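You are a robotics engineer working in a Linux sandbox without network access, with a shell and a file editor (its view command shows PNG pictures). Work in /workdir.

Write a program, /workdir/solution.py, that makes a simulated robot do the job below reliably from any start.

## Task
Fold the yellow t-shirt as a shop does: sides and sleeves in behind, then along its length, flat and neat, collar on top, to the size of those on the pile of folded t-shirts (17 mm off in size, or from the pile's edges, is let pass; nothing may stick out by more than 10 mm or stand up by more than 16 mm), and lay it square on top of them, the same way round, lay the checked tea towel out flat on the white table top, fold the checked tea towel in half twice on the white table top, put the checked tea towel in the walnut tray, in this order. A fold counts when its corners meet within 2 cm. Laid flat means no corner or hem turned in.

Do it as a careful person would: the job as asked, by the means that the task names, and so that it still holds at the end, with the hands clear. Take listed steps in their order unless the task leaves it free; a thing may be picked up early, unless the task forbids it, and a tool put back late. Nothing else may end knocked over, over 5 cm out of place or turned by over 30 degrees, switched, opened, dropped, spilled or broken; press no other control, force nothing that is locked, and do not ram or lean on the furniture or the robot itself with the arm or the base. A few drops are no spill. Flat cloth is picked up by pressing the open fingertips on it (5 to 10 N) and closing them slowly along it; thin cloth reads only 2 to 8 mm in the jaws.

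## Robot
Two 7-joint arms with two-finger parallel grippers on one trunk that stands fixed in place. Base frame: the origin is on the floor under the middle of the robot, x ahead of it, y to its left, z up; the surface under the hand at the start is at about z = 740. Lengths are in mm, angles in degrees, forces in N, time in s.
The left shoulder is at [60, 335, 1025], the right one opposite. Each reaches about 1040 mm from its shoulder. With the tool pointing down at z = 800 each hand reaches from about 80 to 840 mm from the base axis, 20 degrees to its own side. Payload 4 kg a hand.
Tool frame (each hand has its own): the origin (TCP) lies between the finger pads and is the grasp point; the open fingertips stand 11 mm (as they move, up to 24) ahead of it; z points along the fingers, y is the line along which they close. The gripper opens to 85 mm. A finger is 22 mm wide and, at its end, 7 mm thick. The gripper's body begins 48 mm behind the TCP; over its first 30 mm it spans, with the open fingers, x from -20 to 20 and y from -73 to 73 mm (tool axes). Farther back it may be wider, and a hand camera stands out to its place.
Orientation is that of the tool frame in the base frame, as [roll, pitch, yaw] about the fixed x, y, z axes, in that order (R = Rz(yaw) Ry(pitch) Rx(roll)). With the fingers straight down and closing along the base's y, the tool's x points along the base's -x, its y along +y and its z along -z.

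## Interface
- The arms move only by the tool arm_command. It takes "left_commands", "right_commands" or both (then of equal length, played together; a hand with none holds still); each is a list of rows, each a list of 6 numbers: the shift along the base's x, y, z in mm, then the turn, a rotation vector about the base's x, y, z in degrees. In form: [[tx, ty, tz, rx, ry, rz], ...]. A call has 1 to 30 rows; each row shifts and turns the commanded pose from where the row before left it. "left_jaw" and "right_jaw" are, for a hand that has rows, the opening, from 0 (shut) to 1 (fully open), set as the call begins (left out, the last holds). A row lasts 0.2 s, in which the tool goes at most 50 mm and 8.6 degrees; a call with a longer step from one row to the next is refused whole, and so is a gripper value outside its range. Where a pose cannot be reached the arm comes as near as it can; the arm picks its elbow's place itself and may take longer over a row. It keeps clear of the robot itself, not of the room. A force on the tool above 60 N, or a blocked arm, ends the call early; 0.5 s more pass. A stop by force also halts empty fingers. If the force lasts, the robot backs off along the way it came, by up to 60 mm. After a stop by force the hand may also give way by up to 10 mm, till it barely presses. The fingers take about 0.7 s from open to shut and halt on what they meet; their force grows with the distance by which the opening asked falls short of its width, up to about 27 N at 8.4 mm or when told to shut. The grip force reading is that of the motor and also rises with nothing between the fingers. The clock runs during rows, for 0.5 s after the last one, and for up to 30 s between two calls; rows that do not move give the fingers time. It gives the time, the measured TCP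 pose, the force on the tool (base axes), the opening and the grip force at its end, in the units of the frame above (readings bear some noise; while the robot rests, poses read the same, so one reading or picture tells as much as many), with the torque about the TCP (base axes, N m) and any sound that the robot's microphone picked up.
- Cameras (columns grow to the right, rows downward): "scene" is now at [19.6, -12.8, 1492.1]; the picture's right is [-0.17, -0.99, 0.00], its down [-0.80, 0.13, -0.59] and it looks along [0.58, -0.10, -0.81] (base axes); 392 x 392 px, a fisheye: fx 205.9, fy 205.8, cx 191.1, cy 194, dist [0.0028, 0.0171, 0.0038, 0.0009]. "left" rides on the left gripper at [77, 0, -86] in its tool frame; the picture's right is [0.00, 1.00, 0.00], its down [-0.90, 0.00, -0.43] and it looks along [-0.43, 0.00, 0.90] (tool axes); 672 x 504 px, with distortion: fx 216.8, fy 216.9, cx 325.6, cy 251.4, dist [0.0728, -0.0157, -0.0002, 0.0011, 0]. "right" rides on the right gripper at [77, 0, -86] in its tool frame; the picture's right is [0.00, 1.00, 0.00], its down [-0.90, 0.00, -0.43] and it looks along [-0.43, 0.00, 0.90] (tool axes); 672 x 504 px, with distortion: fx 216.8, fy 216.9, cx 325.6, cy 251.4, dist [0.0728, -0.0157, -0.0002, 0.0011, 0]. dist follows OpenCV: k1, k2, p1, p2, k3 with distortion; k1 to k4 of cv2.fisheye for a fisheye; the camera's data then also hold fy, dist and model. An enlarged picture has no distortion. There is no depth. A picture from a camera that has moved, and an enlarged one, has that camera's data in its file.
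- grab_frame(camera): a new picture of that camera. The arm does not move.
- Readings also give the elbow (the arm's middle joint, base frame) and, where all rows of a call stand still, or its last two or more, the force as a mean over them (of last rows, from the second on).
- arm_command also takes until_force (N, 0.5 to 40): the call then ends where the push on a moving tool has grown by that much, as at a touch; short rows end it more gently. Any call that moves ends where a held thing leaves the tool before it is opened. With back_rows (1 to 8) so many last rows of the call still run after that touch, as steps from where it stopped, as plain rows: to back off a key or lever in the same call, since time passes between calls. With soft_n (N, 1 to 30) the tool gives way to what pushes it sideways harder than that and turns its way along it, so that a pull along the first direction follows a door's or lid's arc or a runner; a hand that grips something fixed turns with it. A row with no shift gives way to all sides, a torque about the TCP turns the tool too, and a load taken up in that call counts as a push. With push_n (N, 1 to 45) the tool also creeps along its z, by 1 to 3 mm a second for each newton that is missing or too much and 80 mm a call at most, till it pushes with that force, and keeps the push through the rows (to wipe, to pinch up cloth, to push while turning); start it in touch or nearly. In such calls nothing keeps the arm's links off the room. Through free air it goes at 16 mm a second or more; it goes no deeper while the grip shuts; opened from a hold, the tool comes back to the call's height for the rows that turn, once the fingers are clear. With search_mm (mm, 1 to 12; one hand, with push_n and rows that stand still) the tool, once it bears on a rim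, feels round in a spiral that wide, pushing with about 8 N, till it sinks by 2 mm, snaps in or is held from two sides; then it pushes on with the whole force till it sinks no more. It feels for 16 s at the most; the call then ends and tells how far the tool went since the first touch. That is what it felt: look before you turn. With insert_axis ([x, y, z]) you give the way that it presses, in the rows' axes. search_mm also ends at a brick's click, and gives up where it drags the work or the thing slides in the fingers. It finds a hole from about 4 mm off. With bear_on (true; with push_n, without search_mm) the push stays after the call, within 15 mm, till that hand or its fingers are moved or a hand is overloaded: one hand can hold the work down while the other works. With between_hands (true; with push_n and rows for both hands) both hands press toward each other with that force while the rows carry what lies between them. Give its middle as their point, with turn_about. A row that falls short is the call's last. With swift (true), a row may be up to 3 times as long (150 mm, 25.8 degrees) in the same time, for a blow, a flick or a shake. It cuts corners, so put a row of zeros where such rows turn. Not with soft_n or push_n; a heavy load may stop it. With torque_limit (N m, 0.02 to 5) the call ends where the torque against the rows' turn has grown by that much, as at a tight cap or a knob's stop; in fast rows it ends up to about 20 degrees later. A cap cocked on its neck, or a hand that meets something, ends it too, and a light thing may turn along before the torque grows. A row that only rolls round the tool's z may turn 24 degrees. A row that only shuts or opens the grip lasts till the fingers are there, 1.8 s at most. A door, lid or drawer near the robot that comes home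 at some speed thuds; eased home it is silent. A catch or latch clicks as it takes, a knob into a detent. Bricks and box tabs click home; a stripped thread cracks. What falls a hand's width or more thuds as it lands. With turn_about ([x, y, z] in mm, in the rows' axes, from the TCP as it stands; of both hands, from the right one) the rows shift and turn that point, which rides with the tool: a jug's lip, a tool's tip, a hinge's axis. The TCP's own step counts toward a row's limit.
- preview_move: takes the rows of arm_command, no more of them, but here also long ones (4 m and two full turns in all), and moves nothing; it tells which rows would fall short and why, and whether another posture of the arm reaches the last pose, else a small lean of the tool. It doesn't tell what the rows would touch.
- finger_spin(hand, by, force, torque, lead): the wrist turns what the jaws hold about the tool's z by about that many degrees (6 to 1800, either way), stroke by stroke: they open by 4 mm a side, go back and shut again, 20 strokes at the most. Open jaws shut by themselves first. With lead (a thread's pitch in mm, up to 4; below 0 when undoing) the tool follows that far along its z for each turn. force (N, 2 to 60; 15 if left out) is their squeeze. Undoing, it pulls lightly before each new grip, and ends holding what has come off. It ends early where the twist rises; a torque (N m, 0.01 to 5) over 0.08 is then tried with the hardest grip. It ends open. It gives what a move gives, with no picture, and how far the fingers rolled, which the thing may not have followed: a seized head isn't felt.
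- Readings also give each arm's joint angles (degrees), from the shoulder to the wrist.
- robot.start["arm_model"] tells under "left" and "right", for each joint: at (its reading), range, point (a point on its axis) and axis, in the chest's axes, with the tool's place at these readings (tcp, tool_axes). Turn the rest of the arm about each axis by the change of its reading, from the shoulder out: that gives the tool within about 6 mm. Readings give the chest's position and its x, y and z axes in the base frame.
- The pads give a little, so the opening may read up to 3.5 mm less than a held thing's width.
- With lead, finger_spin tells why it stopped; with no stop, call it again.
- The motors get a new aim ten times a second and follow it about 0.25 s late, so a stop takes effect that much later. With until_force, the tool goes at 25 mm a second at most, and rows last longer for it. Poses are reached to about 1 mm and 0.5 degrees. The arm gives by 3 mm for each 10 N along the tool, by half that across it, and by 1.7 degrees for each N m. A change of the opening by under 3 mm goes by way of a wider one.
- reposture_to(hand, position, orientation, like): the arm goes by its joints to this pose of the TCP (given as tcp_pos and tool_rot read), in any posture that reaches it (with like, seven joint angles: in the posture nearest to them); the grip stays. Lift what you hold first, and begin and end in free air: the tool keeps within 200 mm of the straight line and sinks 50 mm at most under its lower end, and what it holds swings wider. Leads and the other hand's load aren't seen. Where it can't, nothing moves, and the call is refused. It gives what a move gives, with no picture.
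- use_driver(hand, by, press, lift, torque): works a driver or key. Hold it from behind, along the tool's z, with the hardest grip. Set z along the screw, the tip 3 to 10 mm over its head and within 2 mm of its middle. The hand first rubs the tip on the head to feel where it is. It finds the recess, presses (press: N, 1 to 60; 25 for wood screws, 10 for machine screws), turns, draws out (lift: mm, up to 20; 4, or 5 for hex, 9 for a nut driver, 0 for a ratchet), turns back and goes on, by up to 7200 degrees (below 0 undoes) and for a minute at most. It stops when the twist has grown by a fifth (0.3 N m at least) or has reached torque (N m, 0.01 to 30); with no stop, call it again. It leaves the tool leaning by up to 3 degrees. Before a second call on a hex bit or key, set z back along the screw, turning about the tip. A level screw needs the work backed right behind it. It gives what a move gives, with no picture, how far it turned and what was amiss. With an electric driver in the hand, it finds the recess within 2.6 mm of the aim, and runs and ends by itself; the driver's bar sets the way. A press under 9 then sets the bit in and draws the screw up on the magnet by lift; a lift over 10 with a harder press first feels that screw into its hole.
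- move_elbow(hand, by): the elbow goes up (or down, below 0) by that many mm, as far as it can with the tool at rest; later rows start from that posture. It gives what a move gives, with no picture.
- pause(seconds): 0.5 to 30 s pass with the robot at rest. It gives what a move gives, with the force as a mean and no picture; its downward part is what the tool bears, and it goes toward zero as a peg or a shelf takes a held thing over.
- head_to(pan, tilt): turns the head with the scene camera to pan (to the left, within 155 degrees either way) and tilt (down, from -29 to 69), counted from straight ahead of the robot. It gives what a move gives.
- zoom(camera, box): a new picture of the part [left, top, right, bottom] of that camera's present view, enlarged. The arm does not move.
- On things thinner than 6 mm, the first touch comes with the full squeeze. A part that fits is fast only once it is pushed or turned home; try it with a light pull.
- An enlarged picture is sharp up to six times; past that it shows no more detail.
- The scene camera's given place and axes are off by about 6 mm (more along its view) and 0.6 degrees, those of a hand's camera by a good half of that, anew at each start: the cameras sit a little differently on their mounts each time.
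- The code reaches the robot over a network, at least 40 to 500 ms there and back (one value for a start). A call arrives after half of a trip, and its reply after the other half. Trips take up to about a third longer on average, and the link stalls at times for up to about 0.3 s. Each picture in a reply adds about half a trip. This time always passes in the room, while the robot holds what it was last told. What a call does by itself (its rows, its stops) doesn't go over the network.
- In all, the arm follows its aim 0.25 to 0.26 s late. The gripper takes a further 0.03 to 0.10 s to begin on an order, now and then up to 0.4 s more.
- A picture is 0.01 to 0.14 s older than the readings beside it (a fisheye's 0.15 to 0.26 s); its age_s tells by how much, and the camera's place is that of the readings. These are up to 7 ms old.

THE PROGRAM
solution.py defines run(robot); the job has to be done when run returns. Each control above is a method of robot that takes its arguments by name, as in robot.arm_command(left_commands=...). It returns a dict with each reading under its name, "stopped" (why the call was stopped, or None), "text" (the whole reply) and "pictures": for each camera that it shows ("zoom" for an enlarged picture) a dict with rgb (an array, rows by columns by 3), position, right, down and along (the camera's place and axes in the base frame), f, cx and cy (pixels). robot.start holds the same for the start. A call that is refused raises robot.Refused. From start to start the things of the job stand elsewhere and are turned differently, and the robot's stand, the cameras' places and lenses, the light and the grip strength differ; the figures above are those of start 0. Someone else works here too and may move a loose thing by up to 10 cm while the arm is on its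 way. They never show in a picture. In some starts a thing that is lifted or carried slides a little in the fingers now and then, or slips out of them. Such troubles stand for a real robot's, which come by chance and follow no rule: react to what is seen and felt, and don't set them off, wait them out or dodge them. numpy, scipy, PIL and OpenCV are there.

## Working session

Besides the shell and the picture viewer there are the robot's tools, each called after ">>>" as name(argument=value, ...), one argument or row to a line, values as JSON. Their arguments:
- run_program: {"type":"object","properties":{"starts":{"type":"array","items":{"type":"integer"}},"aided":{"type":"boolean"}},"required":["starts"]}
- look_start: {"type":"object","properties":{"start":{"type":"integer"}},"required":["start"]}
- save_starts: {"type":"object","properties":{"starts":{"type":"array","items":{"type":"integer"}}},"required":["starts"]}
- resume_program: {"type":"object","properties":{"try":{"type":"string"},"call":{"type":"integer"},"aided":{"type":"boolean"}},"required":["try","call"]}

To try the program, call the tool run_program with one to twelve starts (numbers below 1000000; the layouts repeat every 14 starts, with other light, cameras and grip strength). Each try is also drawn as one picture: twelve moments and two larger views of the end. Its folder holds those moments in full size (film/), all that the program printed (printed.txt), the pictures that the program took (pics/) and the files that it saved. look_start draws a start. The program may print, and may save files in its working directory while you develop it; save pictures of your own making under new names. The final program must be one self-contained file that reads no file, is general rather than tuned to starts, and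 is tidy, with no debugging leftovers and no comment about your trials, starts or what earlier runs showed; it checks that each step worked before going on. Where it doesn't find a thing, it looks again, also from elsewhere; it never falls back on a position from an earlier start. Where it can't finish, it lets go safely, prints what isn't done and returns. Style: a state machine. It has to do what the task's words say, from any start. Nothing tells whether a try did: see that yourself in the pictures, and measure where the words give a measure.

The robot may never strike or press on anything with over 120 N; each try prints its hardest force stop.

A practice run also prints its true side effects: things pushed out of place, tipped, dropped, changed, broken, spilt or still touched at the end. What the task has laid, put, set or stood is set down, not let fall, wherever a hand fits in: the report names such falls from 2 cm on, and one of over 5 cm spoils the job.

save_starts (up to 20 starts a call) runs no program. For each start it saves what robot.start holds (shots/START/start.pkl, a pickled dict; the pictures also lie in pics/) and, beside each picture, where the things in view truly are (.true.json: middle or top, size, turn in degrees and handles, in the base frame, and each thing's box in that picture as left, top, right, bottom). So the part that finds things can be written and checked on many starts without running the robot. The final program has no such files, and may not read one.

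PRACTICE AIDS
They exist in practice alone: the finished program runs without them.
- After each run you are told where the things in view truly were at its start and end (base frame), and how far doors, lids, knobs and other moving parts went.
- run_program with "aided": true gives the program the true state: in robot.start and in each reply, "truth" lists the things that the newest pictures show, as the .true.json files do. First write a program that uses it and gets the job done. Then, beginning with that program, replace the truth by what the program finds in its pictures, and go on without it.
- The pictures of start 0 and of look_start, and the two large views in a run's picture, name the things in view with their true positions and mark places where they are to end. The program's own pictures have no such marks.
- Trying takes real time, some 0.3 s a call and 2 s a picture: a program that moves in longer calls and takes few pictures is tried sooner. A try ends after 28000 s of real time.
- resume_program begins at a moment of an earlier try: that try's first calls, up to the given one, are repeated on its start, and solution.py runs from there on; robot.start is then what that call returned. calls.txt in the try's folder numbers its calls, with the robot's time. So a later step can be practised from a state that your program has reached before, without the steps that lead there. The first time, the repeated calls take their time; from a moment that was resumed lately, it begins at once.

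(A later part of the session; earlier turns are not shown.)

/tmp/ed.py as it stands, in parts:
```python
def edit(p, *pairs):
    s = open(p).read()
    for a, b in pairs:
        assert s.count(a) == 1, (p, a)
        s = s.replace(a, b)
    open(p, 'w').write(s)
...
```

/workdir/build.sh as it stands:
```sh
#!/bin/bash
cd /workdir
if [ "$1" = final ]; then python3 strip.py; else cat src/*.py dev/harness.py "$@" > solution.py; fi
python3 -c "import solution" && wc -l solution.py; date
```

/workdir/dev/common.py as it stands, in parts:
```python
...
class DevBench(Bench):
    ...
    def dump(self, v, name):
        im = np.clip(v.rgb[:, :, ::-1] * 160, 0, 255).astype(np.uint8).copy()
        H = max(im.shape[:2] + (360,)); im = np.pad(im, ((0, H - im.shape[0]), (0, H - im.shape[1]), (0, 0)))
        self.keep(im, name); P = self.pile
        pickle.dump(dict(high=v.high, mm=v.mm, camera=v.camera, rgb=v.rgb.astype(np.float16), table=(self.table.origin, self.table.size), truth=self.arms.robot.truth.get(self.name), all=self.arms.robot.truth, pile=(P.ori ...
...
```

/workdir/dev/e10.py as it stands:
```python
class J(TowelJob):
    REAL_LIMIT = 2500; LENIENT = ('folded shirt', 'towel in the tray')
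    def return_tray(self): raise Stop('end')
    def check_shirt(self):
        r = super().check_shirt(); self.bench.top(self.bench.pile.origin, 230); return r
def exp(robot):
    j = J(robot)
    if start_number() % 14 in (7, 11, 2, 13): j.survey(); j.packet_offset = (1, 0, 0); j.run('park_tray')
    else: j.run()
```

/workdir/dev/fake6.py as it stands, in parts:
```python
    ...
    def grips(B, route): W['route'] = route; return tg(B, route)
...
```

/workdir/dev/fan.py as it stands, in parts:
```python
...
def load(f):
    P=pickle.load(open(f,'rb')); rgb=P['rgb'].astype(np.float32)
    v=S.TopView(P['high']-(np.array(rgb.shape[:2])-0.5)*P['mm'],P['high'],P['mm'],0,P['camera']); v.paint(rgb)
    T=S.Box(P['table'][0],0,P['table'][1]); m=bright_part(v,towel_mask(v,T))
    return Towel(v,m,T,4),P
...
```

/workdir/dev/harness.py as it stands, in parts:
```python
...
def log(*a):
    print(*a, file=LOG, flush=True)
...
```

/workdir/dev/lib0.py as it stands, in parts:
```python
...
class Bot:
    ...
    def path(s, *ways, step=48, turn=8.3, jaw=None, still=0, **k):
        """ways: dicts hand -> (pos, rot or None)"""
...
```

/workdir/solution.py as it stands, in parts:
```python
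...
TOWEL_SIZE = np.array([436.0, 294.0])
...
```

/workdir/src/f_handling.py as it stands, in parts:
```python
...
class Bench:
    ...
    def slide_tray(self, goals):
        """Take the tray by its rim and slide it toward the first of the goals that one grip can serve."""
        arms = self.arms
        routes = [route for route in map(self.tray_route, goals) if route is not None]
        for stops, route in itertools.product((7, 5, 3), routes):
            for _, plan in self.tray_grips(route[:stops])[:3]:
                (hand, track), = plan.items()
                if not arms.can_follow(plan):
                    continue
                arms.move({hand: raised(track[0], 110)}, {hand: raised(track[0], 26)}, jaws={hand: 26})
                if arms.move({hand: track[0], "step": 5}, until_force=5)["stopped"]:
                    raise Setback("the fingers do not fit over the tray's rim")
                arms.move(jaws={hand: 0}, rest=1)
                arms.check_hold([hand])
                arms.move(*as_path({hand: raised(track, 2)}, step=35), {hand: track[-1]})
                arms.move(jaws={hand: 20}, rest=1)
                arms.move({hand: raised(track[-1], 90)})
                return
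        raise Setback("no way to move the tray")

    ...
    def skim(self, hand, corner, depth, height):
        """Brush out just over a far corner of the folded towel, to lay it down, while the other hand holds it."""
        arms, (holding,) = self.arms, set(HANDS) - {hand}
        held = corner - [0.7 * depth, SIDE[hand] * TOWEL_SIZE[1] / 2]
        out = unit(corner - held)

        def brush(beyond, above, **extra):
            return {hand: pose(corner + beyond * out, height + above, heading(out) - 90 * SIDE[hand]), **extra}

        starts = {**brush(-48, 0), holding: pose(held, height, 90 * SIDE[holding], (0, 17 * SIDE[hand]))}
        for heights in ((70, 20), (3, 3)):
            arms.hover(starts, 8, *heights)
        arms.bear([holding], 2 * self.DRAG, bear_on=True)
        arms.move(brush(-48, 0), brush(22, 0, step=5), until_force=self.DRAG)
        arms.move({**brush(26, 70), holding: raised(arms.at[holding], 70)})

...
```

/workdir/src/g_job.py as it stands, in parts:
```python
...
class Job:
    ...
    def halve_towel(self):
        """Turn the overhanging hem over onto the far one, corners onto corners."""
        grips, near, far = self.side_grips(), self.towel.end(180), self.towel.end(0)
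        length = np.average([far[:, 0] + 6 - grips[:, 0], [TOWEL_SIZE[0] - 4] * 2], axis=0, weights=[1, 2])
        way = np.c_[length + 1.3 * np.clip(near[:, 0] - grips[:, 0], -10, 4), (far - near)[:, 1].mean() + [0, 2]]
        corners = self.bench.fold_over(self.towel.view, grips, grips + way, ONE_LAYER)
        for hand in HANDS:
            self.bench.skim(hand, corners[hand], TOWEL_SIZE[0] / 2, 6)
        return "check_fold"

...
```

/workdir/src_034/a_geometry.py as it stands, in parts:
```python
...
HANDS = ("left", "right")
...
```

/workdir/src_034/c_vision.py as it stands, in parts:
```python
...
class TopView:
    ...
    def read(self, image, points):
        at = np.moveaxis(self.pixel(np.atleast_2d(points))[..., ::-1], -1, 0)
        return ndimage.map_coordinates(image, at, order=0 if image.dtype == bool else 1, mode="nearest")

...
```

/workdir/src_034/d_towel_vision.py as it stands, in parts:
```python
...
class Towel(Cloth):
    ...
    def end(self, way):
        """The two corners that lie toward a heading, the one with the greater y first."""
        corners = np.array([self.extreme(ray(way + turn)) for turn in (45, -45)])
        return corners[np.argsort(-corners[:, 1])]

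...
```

View /workdir/viz/m.jpg

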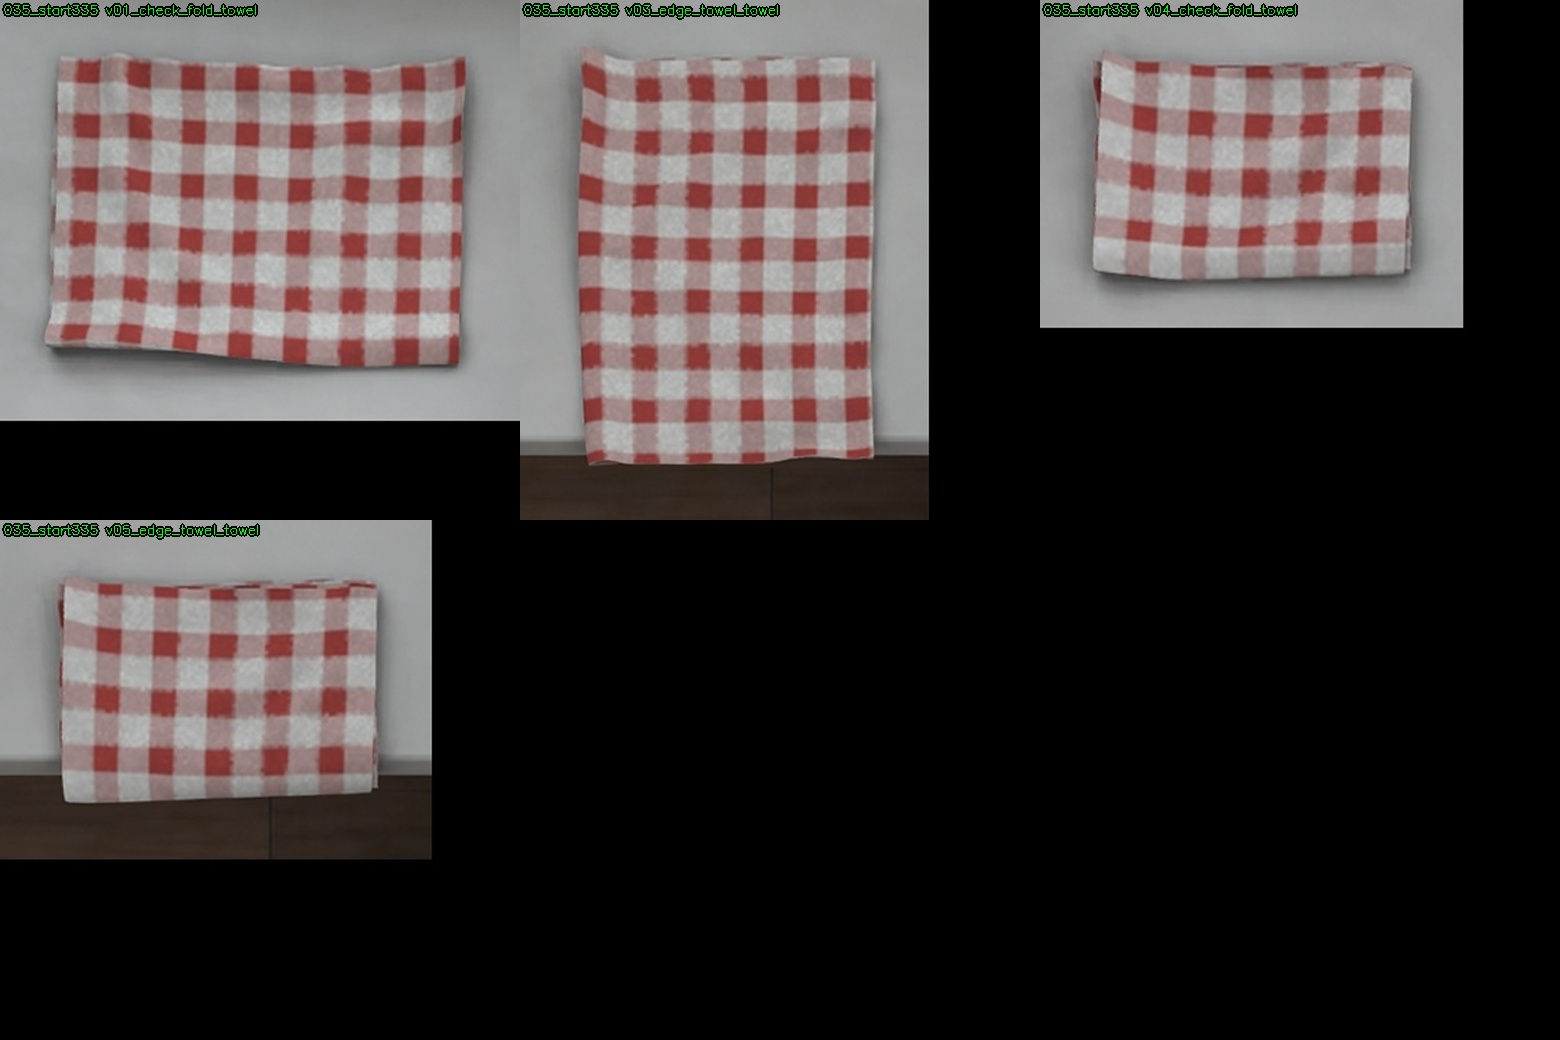

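```bash
cd /workdir; awk '/^STATE halve/{f=1} f{print} /^RES preskim/{f=0}' runs/034_start335/log.txt | cut -c1-130; cat > /tmp/h.py <<'E'
import sys,re; sys.path.insert(0,'/workdir/dev')
from fan import *
rows=[]
for d in sorted(sum([glob.glob('runs/0%d_*'%r) for r in (27,28,34)],[])):
    L=open(d+'/log.txt').read().split('\n')
    for i,l in enumerate(L):
        if not l.startswith('STATE halve'): continue
        k=[x for x in L[:i] if x.startswith('PIC')][-1].split()[1]
        f=glob.glob(d+'/v%02d_*.pkl'%int(k))[0]; t,P=load(f); c=np.array(P['truth']['own_corners'])
        j=next((n for n in range(i+1,len(L)) if L[n].startswith(('RES','SETBACK'))),None)
        if j is None or L[j].startswith('SET'): continue
        off=[np.array(eval(x)) for x in re.findall(r'\[[-\d, ]+\]',L[j])[:2]]
        o=np.argsort(c[:,0]); near=sorted(o[:2],key=lambda n:-c[n,1])
        miss=np.array([off[min(n,3-n)]*(1 if n<2 else -1) for n in near])
        N,F=t.end(180),t.end(0); cn,cf=c[near],c[[3-n for n in near]]; gx=P['table'][0][0]-P['table'][1][0]/2-19
        print(d[6:8],d[-3:],'miss x',miss[:,0],'y',miss[:,1],'z',miss[:,2],'gx %.0f'%gx,'near err',(N-cn[:,:2])[:,0].round(),'z',cn[:,2]-740,'far err',(F-cf[:,:2])[:,0].round(),'z',cf[:,2]-740,'len',(cf-cn)[:,0].round(),'n-g',(N[:,0]-gx).round())
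        rows.append((miss,N,F,cn,cf,gx))
pickle.dump(rows,open('/tmp/h.pkl','wb'))
E
python3 /tmp/h.py
```

```text
STATE halve_towel call 187 sim 367.6 real 1063
188 arm_command real 6.1 (1069) sim 374.3 rows 15 {'left_jaw': 0.85, 'right_jaw': 0.85} 
      l [331.4, 206.4, 799.5] F[0.4, 0.2, -0.6] w72.2 g0 q[-44, 49, -32, 140, -70, 22, 91]
      r [330.9, -74.0, 798.2] F[0.2, 0.0, -0.6] w72.5 g0 q[-35, 76, -71, 142, -53, -28, 52]
189 arm_command real 3.9 (1072) sim 377.9 rows 13 {'until_force': 6} 
      l [330.7, 195.2, 743.7] F[-0.6, 0.4, -0.7] w72.2 g0 q[-42, 62, -31, 140, -102, 17, 127]
      r [332.3, -64.8, 745.8] F[-1.6, -0.1, -0.2] w72.5 g0 q[-33, 87, -66, 140, -42, -35, 52]
190 arm_command real 4.4 (1077) sim 379.6 rows 3 {'left_jaw': 0.54, 'right_jaw': 0.54} 
      l [330.8, 195.0, 760.0] F[0.8, 0.3, -0.1] w46.7 g0 q[-45, 60, -35, 140, -97, 13, 121]
      r [332.2, -65.3, 761.5] F[0.4, 0.4, -1.0] w46.6 g0 q[-34, 85, -69, 141, -45, -35, 52]
191 arm_command real 2.6 (1079) sim 380.5 rows 1 {'left_jaw': 0.19, 'right_jaw': 0.19} 
      l [329.7, 206.0, 756.9] F[0.1, 0.0, -0.2] w15.7 g0 q[-47, 61, -35, 140, -89, 13, 115]
      r [332.3, -75.8, 758.8] F[0.0, 0.4, -0.2] w15.8 g0 q[-35, 84, -67, 141, -46, -32, 53]
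192 arm_command real 3.9 (1083) sim 381.8 rows 1 {'left_jaw': 0.0, 'right_jaw': 0.0} 
      l [329.8, 205.6, 756.8] F[0.1, -0.0, 0.0] w1.9 g36 q[-47, 61, -35, 140, -89, 13, 115]
      r [332.3, -75.8, 759.0] F[-0.0, -0.1, 0.6] w1.4 g36 q[-35, 84, -67, 141, -46, -32, 53]
193 arm_command real 15.2 (1098) sim 385.2 rows 12  
      l [484.8, 208.1, 890.8] F[-0.6, -0.1, -0.1] w1.9 g36 q[-28, 53, -9, 105, -59, 75, -3]
      r [480.9, -85.1, 890.6] F[-0.8, 0.2, 0.4] w1.4 g36 q[-33, 60, -39, 111, -59, 45, -9]
194 zoom real 2.7 (1101)
195 arm_command real 24.2 (1125) sim 390.1 rows 18  
      l [767.9, 194.0, 770.1] F[0.1, 0.8, -0.5] w1.9 g36 q[-4, 80, 14, 30, -59, 83, -158]
      r [757.4, -86.1, 769.9] F[0.9, 0.0, 0.1] w1.4 g36 q[3, 77, 2, 37, -50, 72, -163]
196 arm_command real 7.2 (1133) sim 391.2 rows 2 {'left_jaw': 0.21, 'right_jaw': 0.21} 
      l [767.9, 193.5, 776.5] F[-0.5, -0.8, 0.2] w17.7 g0 q[-4, 79, 14, 31, -59, 84, -158]
      r [757.2, -86.3, 775.4] F[-0.6, 1.2, 0.8] w17.7 g0 q[3, 77, 2, 37, -50, 73, -163]
197 arm_command real 4.4 (1137) sim 392.8 rows 4  
      l [768.2, 229.4, 868.4] F[-0.5, -0.4, -0.6] w17.7 g0 q[-7, 73, 14, 28, -58, 91, -163]
      r [757.7, -121.0, 867.2] F[0.5, -0.8, -0.3] w17.7 g0 q[0, 70, 3, 36, -48, 80, -168]
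198 zoom real 1.5 (1138)
RES preskim p9 c198 0.5 top 16 [0, 1, -11] [-11, 3, -2] x [763, 764] z [4, 1, 3, 15]
27 266 miss x [ 4 -2] y [ 2 -2] z [2 3] gx 333 near err [-4. -6.] z [-10. -11.] far err [-4. -6.] z [6. 1.] len [432. 430.] n-g [-5. -4.]
27 268 miss x [12 12] y [-1 -2] z [3 3] gx 335 near err [-2. -1.] z [-8. -6.] far err [ 0. -2.] z [2. 2.] len [436. 433.] n-g [-7. -3.]
27 269 miss x [-1  1] y [ 2 -1] z [4 1] gx 333 near err [ 1. -3.] z [-1. -7.] far err [-8. -2.] z [1. 4.] len [435. 432.] n-g [-4. -5.]
27 270 miss x [-5  1] y [ 1 -2] z [12 14] gx 333 near err [-4. -2.] z [-6. -7.] far err [-6. -3.] z [3. 5.] len [433. 431.] n-g [-6. -2.]
27 271 miss x [-11   2] y [-9  0] z [12  8] gx 333 near err [-6. -7.] z [-18. -17.] far err [-7.  2.] z [ 1. 11.] len [418. 420.] n-g [ 2. -1.]
27 272 miss x [-5 -3] y [ 3 -1] z [ 1 13] gx 333 near err [ 1. -4.] z [  2. -10.] far err [-8. -4.] z [1. 1.] len [434. 430.] n-g [-8. -5.]
27 273 miss x [1 0] y [2 3] z [7 4] gx 333 near err [-4. -2.] z [-8. -5.] far err [-3. -7.] z [3. 2.] len [429. 432.] n-g [-6. -5.]
27 274 miss x [-4  2] y [4 3] z [14  2] gx 333 near err [-3. -2.] z [-8. -9.] far err [-10.  -4.] z [1. 4.] len [428. 429.] n-g [-3. -5.]
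27 275 miss x [0 2] y [ 4 -1] z [1 5] gx 333 near err [ 3. -5.] z [ -3. -12.] far err [-8. -3.] z [2. 1.] len [434. 431.] n-g [-1. -4.]
27 276 miss x [3 2] y [-2 -4] z [7 1] gx 333 near err [-3. -3.] z [-6. -8.] far err [-3. -7.] z [1. 2.] len [433. 431.] n-g [-5. -4.]
27 278 miss x [10  2] y [-1 -8] z [ 5 -1] gx 333 near err [-0. -3.] z [-1. -9.] far err [ 5. -8.] z [3. 5.] len [432. 433.] n-g [-5. -4.]
28 291 miss x [-4  1] y [4 3] z [7 3] gx 333 near err [-4. -1.] z [-8. -2.] far err [-10.  -4.] z [1. 1.] len [428. 437.] n-g [-2. -7.]
28 293 miss x [ 6 -2] y [ 0 -6] z [10  4] gx 333 near err [0. 1.] z [1. 4.] far err [-0. -8.] z [2. 5.] len [434. 431.] n-g [-5. -5.]
28 296 miss x [0 4] y [2 1] z [1 6] gx 333 near err [ 4. -8.] z [  9. -17.] far err [-5. -1.] z [4. 1.] len [435. 418.] n-g [-3. -3.]
28 301 miss x [-3  5] y [5 1] z [-1  5] gx 333 near err [3. 2.] z [15. -1.] far err [ 2. -6.] z [9. 1.] len [432. 434.] n-g [-6. -2.]
28 305 miss x [-2  3] y [ 5 -1] z [2 4] gx 333 near err [-2. -5.] z [ -7. -10.] far err [-6. -7.] z [6. 1.] len [433. 431.] n-g [-5. -4.]
34 321 miss x [ 2 -5] y [ 1 -2] z [8 6] gx 333 near err [-2. -2.] z [-7. -7.] far err [-5. -8.] z [1. 1.] len [433. 435.] n-g [-4. -5.]
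34 324 miss x [-13   2] y [-3  1] z [17  1] gx 333 near err [-7. -1.] z [-17.  -3.] far err [-4. -3.] z [1. 7.] len [420. 432.] n-g [-2. -6.]
34 329 miss x [-2  2] y [7 2] z [1 5] gx 333 near err [ 3. -0.] z [ 7. -5.] far err [-4.  1.] z [3. 1.] len [434. 437.] n-g [-2. -7.]
34 335 miss x [11  0] y [-3 -1] z [ 2 11] gx 333 near err [-1. -4.] z [-10. -11.] far err [-0. -7.] z [2. 4.] len [430. 429.] n-g [-0. -4.]
34 343 miss x [-13   6] y [-1  3] z [10  7] gx 333 near err [-8. -3.] z [-15.  -9.] far err [-5. -7.] z [2. 1.] len [421. 428.] n-g [-4. -6.]
```

```bash
cd /workdir; cat > /tmp/h2.py <<'E'
import pickle,numpy as np
rows=pickle.load(open('/tmp/h.pkl','rb'))
X=[];Y=[]
for k,(miss,N,F,cn,cf,gx) in enumerate(rows):
    if k==1: continue
    for h in (0,1):
        if miss[h,0]<-10: continue
        X.append([1,N[h,0]-gx+4.3,F[h,0]-gx-426.5,1-2*h]); Y.append(miss[h,0])
X,Y=np.array(X),np.array(Y,float); b=np.linalg.lstsq(X,Y,rcond=None)[0]; r=Y-X@b
print(b.round(2),(r.std()*np.sqrt(np.diag(np.linalg.inv(X.T@X)))).round(2),Y.std(),r.std(),X.mean(0),X.std(0))
E
python3 /tmp/h2.py; cat strip.py; sed -n 1,40p src/a_geometry.py
```

```text
[ 1.93  0.32  0.53 -0.35] [0.59 0.3  0.14 0.52] 3.7299255726099467 3.1202244700988606 [ 1.          0.03047432 -2.00115229 -0.08108108] [0.         1.7327794  3.62639859 0.99670751]
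import glob, re
s = ''.join(open(p).read() for p in sorted(glob.glob('src/*.py')))
s = re.sub(r'    def (note|hung)\(.*\n        pass\n\n', '', s)
s = re.sub(r' *self\.(note|hung)\(.*\n', '', s)
open('solution.py', 'w').write(s)
"""Fold a crumpled t-shirt onto its pile; spread a tea towel, fold it and put it in a tray."""
import contextlib
import functools
import itertools
from collections import Counter

import cv2
import numpy as np
from scipy import ndimage, optimize, special
from scipy.spatial import cKDTree
from scipy.spatial.transform import Rotation

HANDS = ("left", "right")
SIDE = {"left": 1.0, "right": -1.0}
TABLE_DEPTH = 690.0
CHECK = 21.0
TOWEL_SIZE = np.array([436.0, 294.0])
TRAY_HEIGHT, TRAY_FLOOR = 30.0, 6.0


class Setback(Exception):
    """A step did not work; the state machine lets go, looks again and retries."""


class OutOfReach(Setback):
    """A move was not begun, because the hands cannot make it."""


# ---------------------------------------------------------------- plane geometry

def norm(v):
    return np.linalg.norm(v, axis=-1)


def unit(v):
    v = np.asarray(v, float)
    return v / (norm(v)[..., None] + 1e-9)


def ray(degrees):
```

```bash
cd /workdir; cat > /tmp/x.py <<'E'
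import sys; sys.path.insert(0,'/tmp')
from ed import *
edit('src/g_job.py',('length = np.average([far[:, 0] + 6 - grips[:, 0], [TOWEL_SIZE[0] - 4] * 2], axis=0, weights=[1, 2])','length = np.average([(far - grips)[:, 0].mean() + 6, TOWEL_SIZE[0] - 6], weights=[1, 3])'),('length + 1.3 * np.clip(near','length + np.clip(near'))
E
python3 /tmp/x.py; ./build.sh dev/common.py dev/e10.py; python3 dev/fake6.py 7 2>&1 | tail -3; python3 dev/fake4.py 0 5 2>&1 | tail -6; ./build.sh final; awk 'length>120' solution.py; python3 -m pyflakes solution.py 2>&1 | head; grep -n "note\|hung\|open(" solution.py; cp solution.py final_036.py; cp -r src src_036
```

```text
2270 solution.py
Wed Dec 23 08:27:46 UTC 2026
Not done: fold the t-shirt and lay it on the pile; put the pile back in its place
7 sim 413 cpu 5
survey park_tray spread_towel lift_towel spread_towel shift_towel spread_towel shift_towel spread_towel lift_towel spread_towel smooth_towel spread_towel edge_towel halve_towel check_fold edge_towel edge_towel quarter_towel check_fold edge_towel fetch_tray fetch_tray edge_towel load_tray check_towel return_tray return_tray 
sol.Stop: ok
0 y0 30.0 sim 231 cpu 4 tray->[884, -385, 96]/7 d_s:0 heap->[488, 370] shi:37 shi:2 fir:19 heap->[924, 370] fir:58 sec:13 _pi:5 pile->[486, -170, 90] ont:58 ont:4 n_p:6 pile->[603, -457, 118]
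sol.Stop: ok
5 y0 30.0 sim 228 cpu 4 tray->[844, -385, 96]/7 d_s:0 heap->[488, 370] shi:37 shi:2 fir:19 heap->[924, 370] fir:57 sec:20 _pi:4 pile->[547, -171, 97] ont:67 ont:4 n_p:4 pile->[581, -371, 88]
2130 solution.py
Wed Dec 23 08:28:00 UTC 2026
python3.13: No module named pyflakes
1027:        """A top view of the whole table; notes where the cloths lie."""
1856:    def lies_open(self, least_area, shortfall, corner_loss):
1872:        flat = (self.lies_open(0.938 - 0.002 * curl, 23.5 + 0.7 * curl, 14 + curl / 2)
1875:        self.mark(2, flat and self.lies_open(0.93, 31, 18) and self.bench.table.beyond(towel.border).max() < 0)
1876:        if not self.lies_open(*self.WORTH_STROKING[0]):
1882:        if not stroked or not flat and any(self.lies_open(*limits) for limits in self.WORTH_STROKING[stroked:]):
```

```bash
cd /workdir; cat > /tmp/x.py <<'E'
import sys; sys.path.insert(0,'/tmp')
from ed import *
edit('src/f_handling.py',('        arms, (holding,) = self.arms, set(HANDS) - {hand}\n','        arms = self.arms\n        holding, = set(HANDS) - {hand}\n'))
E
python3 /tmp/x.py; ./build.sh dev/common.py dev/e10.py; python3 dev/fake6.py 7 2>&1 | tail -3 | head -2; ./build.sh final; python3 - <<'E'
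import ast,re,collections
s=open('solution.py').read(); t=ast.parse(s)
words=collections.Counter(re.findall(r'[A-Za-z_]\w*',s))
names=set()
for n in ast.walk(t):
    if isinstance(n,(ast.FunctionDef,ast.ClassDef)): names.add(n.name)
    if isinstance(n,ast.Name) and isinstance(n.ctx,ast.Store): names.add(n.id)
    if isinstance(n,ast.Attribute) and isinstance(n.ctx,ast.Store): names.add(n.attr)
print([n for n in names if words[n]==1])
for f in ast.walk(t):
    if isinstance(f,ast.FunctionDef):
        st={n.id for n in ast.walk(f) if isinstance(n,ast.Name) and isinstance(n.ctx,ast.Store)}|{a.arg for a in f.args.args+f.args.kwonlyargs}
        ld={n.id for n in ast.walk(f) if isinstance(n,ast.Name) and isinstance(n.ctx,ast.Load)}
        u=st-ld-{'_','self'}
        if u: print(f.name,u)
E
grep -n "swift" solution.py; sed -n 41,113p src/a_geometry.py; cat src/e_shirt_vision.py
```

```text
2271 solution.py
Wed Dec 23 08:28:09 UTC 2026
Not done: fold the t-shirt and lay it on the pile; put the pile back in its place
7 sim 413 cpu 5
2131 solution.py
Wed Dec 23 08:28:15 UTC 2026
[]
283:        rows, end = self.rows(path, hands, 2.9 if options.get("swift") else 1.0)
    a = np.radians(degrees)
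    return np.stack([np.cos(a), np.sin(a)], axis=-1)


def heading(v):
    v = np.asarray(v, float)
    return np.degrees(np.arctan2(v[..., 1], v[..., 0]))


def wrap(degrees, period=360.0):
    return (degrees + period / 2) % period - period / 2


def left_of(v):
    return np.stack([-v[..., 1], v[..., 0]], axis=-1)


class Frame:
    """A place and a heading on the table."""

    def __init__(self, origin, angle):
        self.origin = np.array(origin[:2], float)
        self.angle = float(angle)
        self.axes = np.array([ray(self.angle), ray(self.angle + 90)])

    def world(self, points):
        return self.origin + np.asarray(points, float) @ self.axes

    def local(self, points):
        return (np.asarray(points, float) - self.origin) @ self.axes.T

    def moved(self, along, aside=0.0, turn=0.0):
        return Frame(self.world([along, aside]), self.angle + turn)

    def toward(self, other, part):
        return Frame(self.origin + part * (other.origin - self.origin),
                     self.angle + part * wrap(other.angle - self.angle))


class Box(Frame):
    """A rectangle on the table; size[0] runs along its heading."""

    def __init__(self, origin, angle, size):
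        super().__init__(origin, angle)
        self.size = np.array(size, float)

    def corners(self, margin=0.0):
        signs = np.array([[1, 1], [-1, 1], [-1, -1], [1, -1]])
        return self.world(signs * (self.size / 2 + margin))

    def beyond(self, points):
        """How far points lie outside the rectangle (negative inside)."""
        return (np.abs(self.local(points)) - self.size / 2).max(axis=-1)


def steered(start, goal, count=8):
    """Frames from one to another, each of which moves along its heading, forward or backward."""
    pull = norm(goal.origin - start.origin) / 3 * np.sign(start.local(goal.origin)[0])
    a, b, c, d = start.origin, start.world([pull, 0]), goal.world([-pull, 0]), goal.origin
    t = np.linspace(0, 1, count + 1)[:, None]
    places = (1 - t) ** 3 * a + 3 * t * (1 - t) * ((1 - t) * b + t * c) + t ** 3 * d
    ways = (1 - t) ** 2 * (b - a) + 2 * t * (1 - t) * (c - b) + t ** 2 * (d - c)
    return [Frame(place, start.angle + wrap(heading(way * pull) - start.angle)) for place, way in zip(places, ways)]


def resample(polygon, step):
    """Evenly spaced points round a closed polygon."""
    loop = np.vstack([polygon, polygon[:1]])
    arc = np.r_[0, np.cumsum(norm(np.diff(loop, axis=0)))]
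    at = np.linspace(0, arc[-1], max(8, round(arc[-1] / step)), endpoint=False)
    return np.c_[np.interp(at, arc, loop[:, 0]), np.interp(at, arc, loop[:, 1])]


# ---------------------------------------------------------------- reading the shirt
# Pattern points are (from the hem toward the collar, to the left of the middle).

SHIRT_LENGTH, HEM_HALF = 435.0, 151.0
PATTERN = {
    "hem": [(0, HEM_HALF), (0, 0)],
    "waist": [(110, 153), (0, HEM_HALF)],
    "chest": [(235, 156), (110, 153)],
    "shoulder": [(428, 62), (395, 130)],
    "collar": [(421, 0), (424, 28), (SHIRT_LENGTH, 50), (428, 62)],
}


def pattern_edge(part):
    """Rows of [point, outward direction] along a part of the flat shirt's outline, both halves."""
    rows = []
    for start, end in itertools.pairwise(np.array(PATTERN[part], float)):
        for point in np.linspace(start, end, 2 * round(norm(end - start) / 9) + 1)[1::2]:
            rows.append([*point, *-left_of(unit(end - start))])
    return np.vstack([rows, np.array(rows) * [1, -1, 1, -1]])


class Shirt(Cloth):
    """Parts of its outline are recognised by laying the pattern on it."""

    TURN_WEIGHT = 14.0

    def __init__(self, view, mask, floor=0.0, thickness=5.0):
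        super().__init__(view, mask, floor + thickness / 3, floor + thickness)
        self.tree = cKDTree(np.c_[self.border, self.TURN_WEIGHT * outward(self.border)])
        self.print_shows = view.area(mask & (view.warmth > 0.75) & ~view.grown(~mask, 6)) > 150

    def nearest(self, frame, edge):
        apart, index = self.tree.query(np.c_[frame.world(edge[:, :2]), self.TURN_WEIGHT * edge[:, 2:] @ frame.axes])
        return apart, self.border[index]

    def match(self, frame, *parts):
        """From 0 to 1, how well the worst half of these parts is met."""
        misses = (self.nearest(frame, pattern_edge(part))[0].reshape(2, -1) for part in parts)
        return min(np.exp(-(miss / 12) ** 2).mean(axis=1).min() for miss in misses)

    def refine(self, frame, edge):
        for reach in np.geomspace(40, 8, 14):
            apart, seen = self.nearest(frame, edge)
            weight = 1 / (1 + (apart / reach) ** 2) ** 2
            middle, seen_middle = (np.average(points, axis=0, weights=weight) for points in (edge[:, :2], seen))
            spread = ((edge[:, :2] - middle).T * weight) @ (seen - seen_middle)
            angle = heading([np.trace(spread), spread[0, 1] - spread[1, 0]])
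            frame = Frame(seen_middle - Frame((0, 0), angle).world(middle), angle)
        return frame

    def fit(self, *parts):
        """The pattern's frame in which these parts lie best on the outline."""
        edge = np.vstack([pattern_edge(part) for part in parts])
        frames = []
        for angle in range(0, 360, 20):
            along = Frame(self.centre, angle).local(self.border)[:, 0]
            back = along.min() if "hem" in parts else along.max() - SHIRT_LENGTH
            frames += [self.refine(Frame(Frame(self.centre, angle).world([back, aside]), angle), edge)
                       for aside in (-50, 0, 50)]
        return max(frames, key=lambda frame: np.exp(-(self.nearest(frame, edge)[0] / 10) ** 2).mean())

    def folded_box(self, frame):
        """The rectangle round the folded shirt, turned from the frame's heading to run with its sides."""
        slope = np.mean([self.side(frame, sign)[0][0] for sign in (1, -1)])
        return bounding_box(self.border, frame.angle + np.degrees(np.arctan(slope)))
```

```bash
cd /workdir; sed -i 's/self.rows(path, hands, 2.9 if options.get("swift") else 1.0)/self.rows(path, hands)/' src/b_motion.py; ./build.sh final; cp solution.py final_036.py; rm -r src_036; cp -r src src_036; grep -c swift solution.py
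```

```text
2131 solution.py
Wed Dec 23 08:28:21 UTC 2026
0
```

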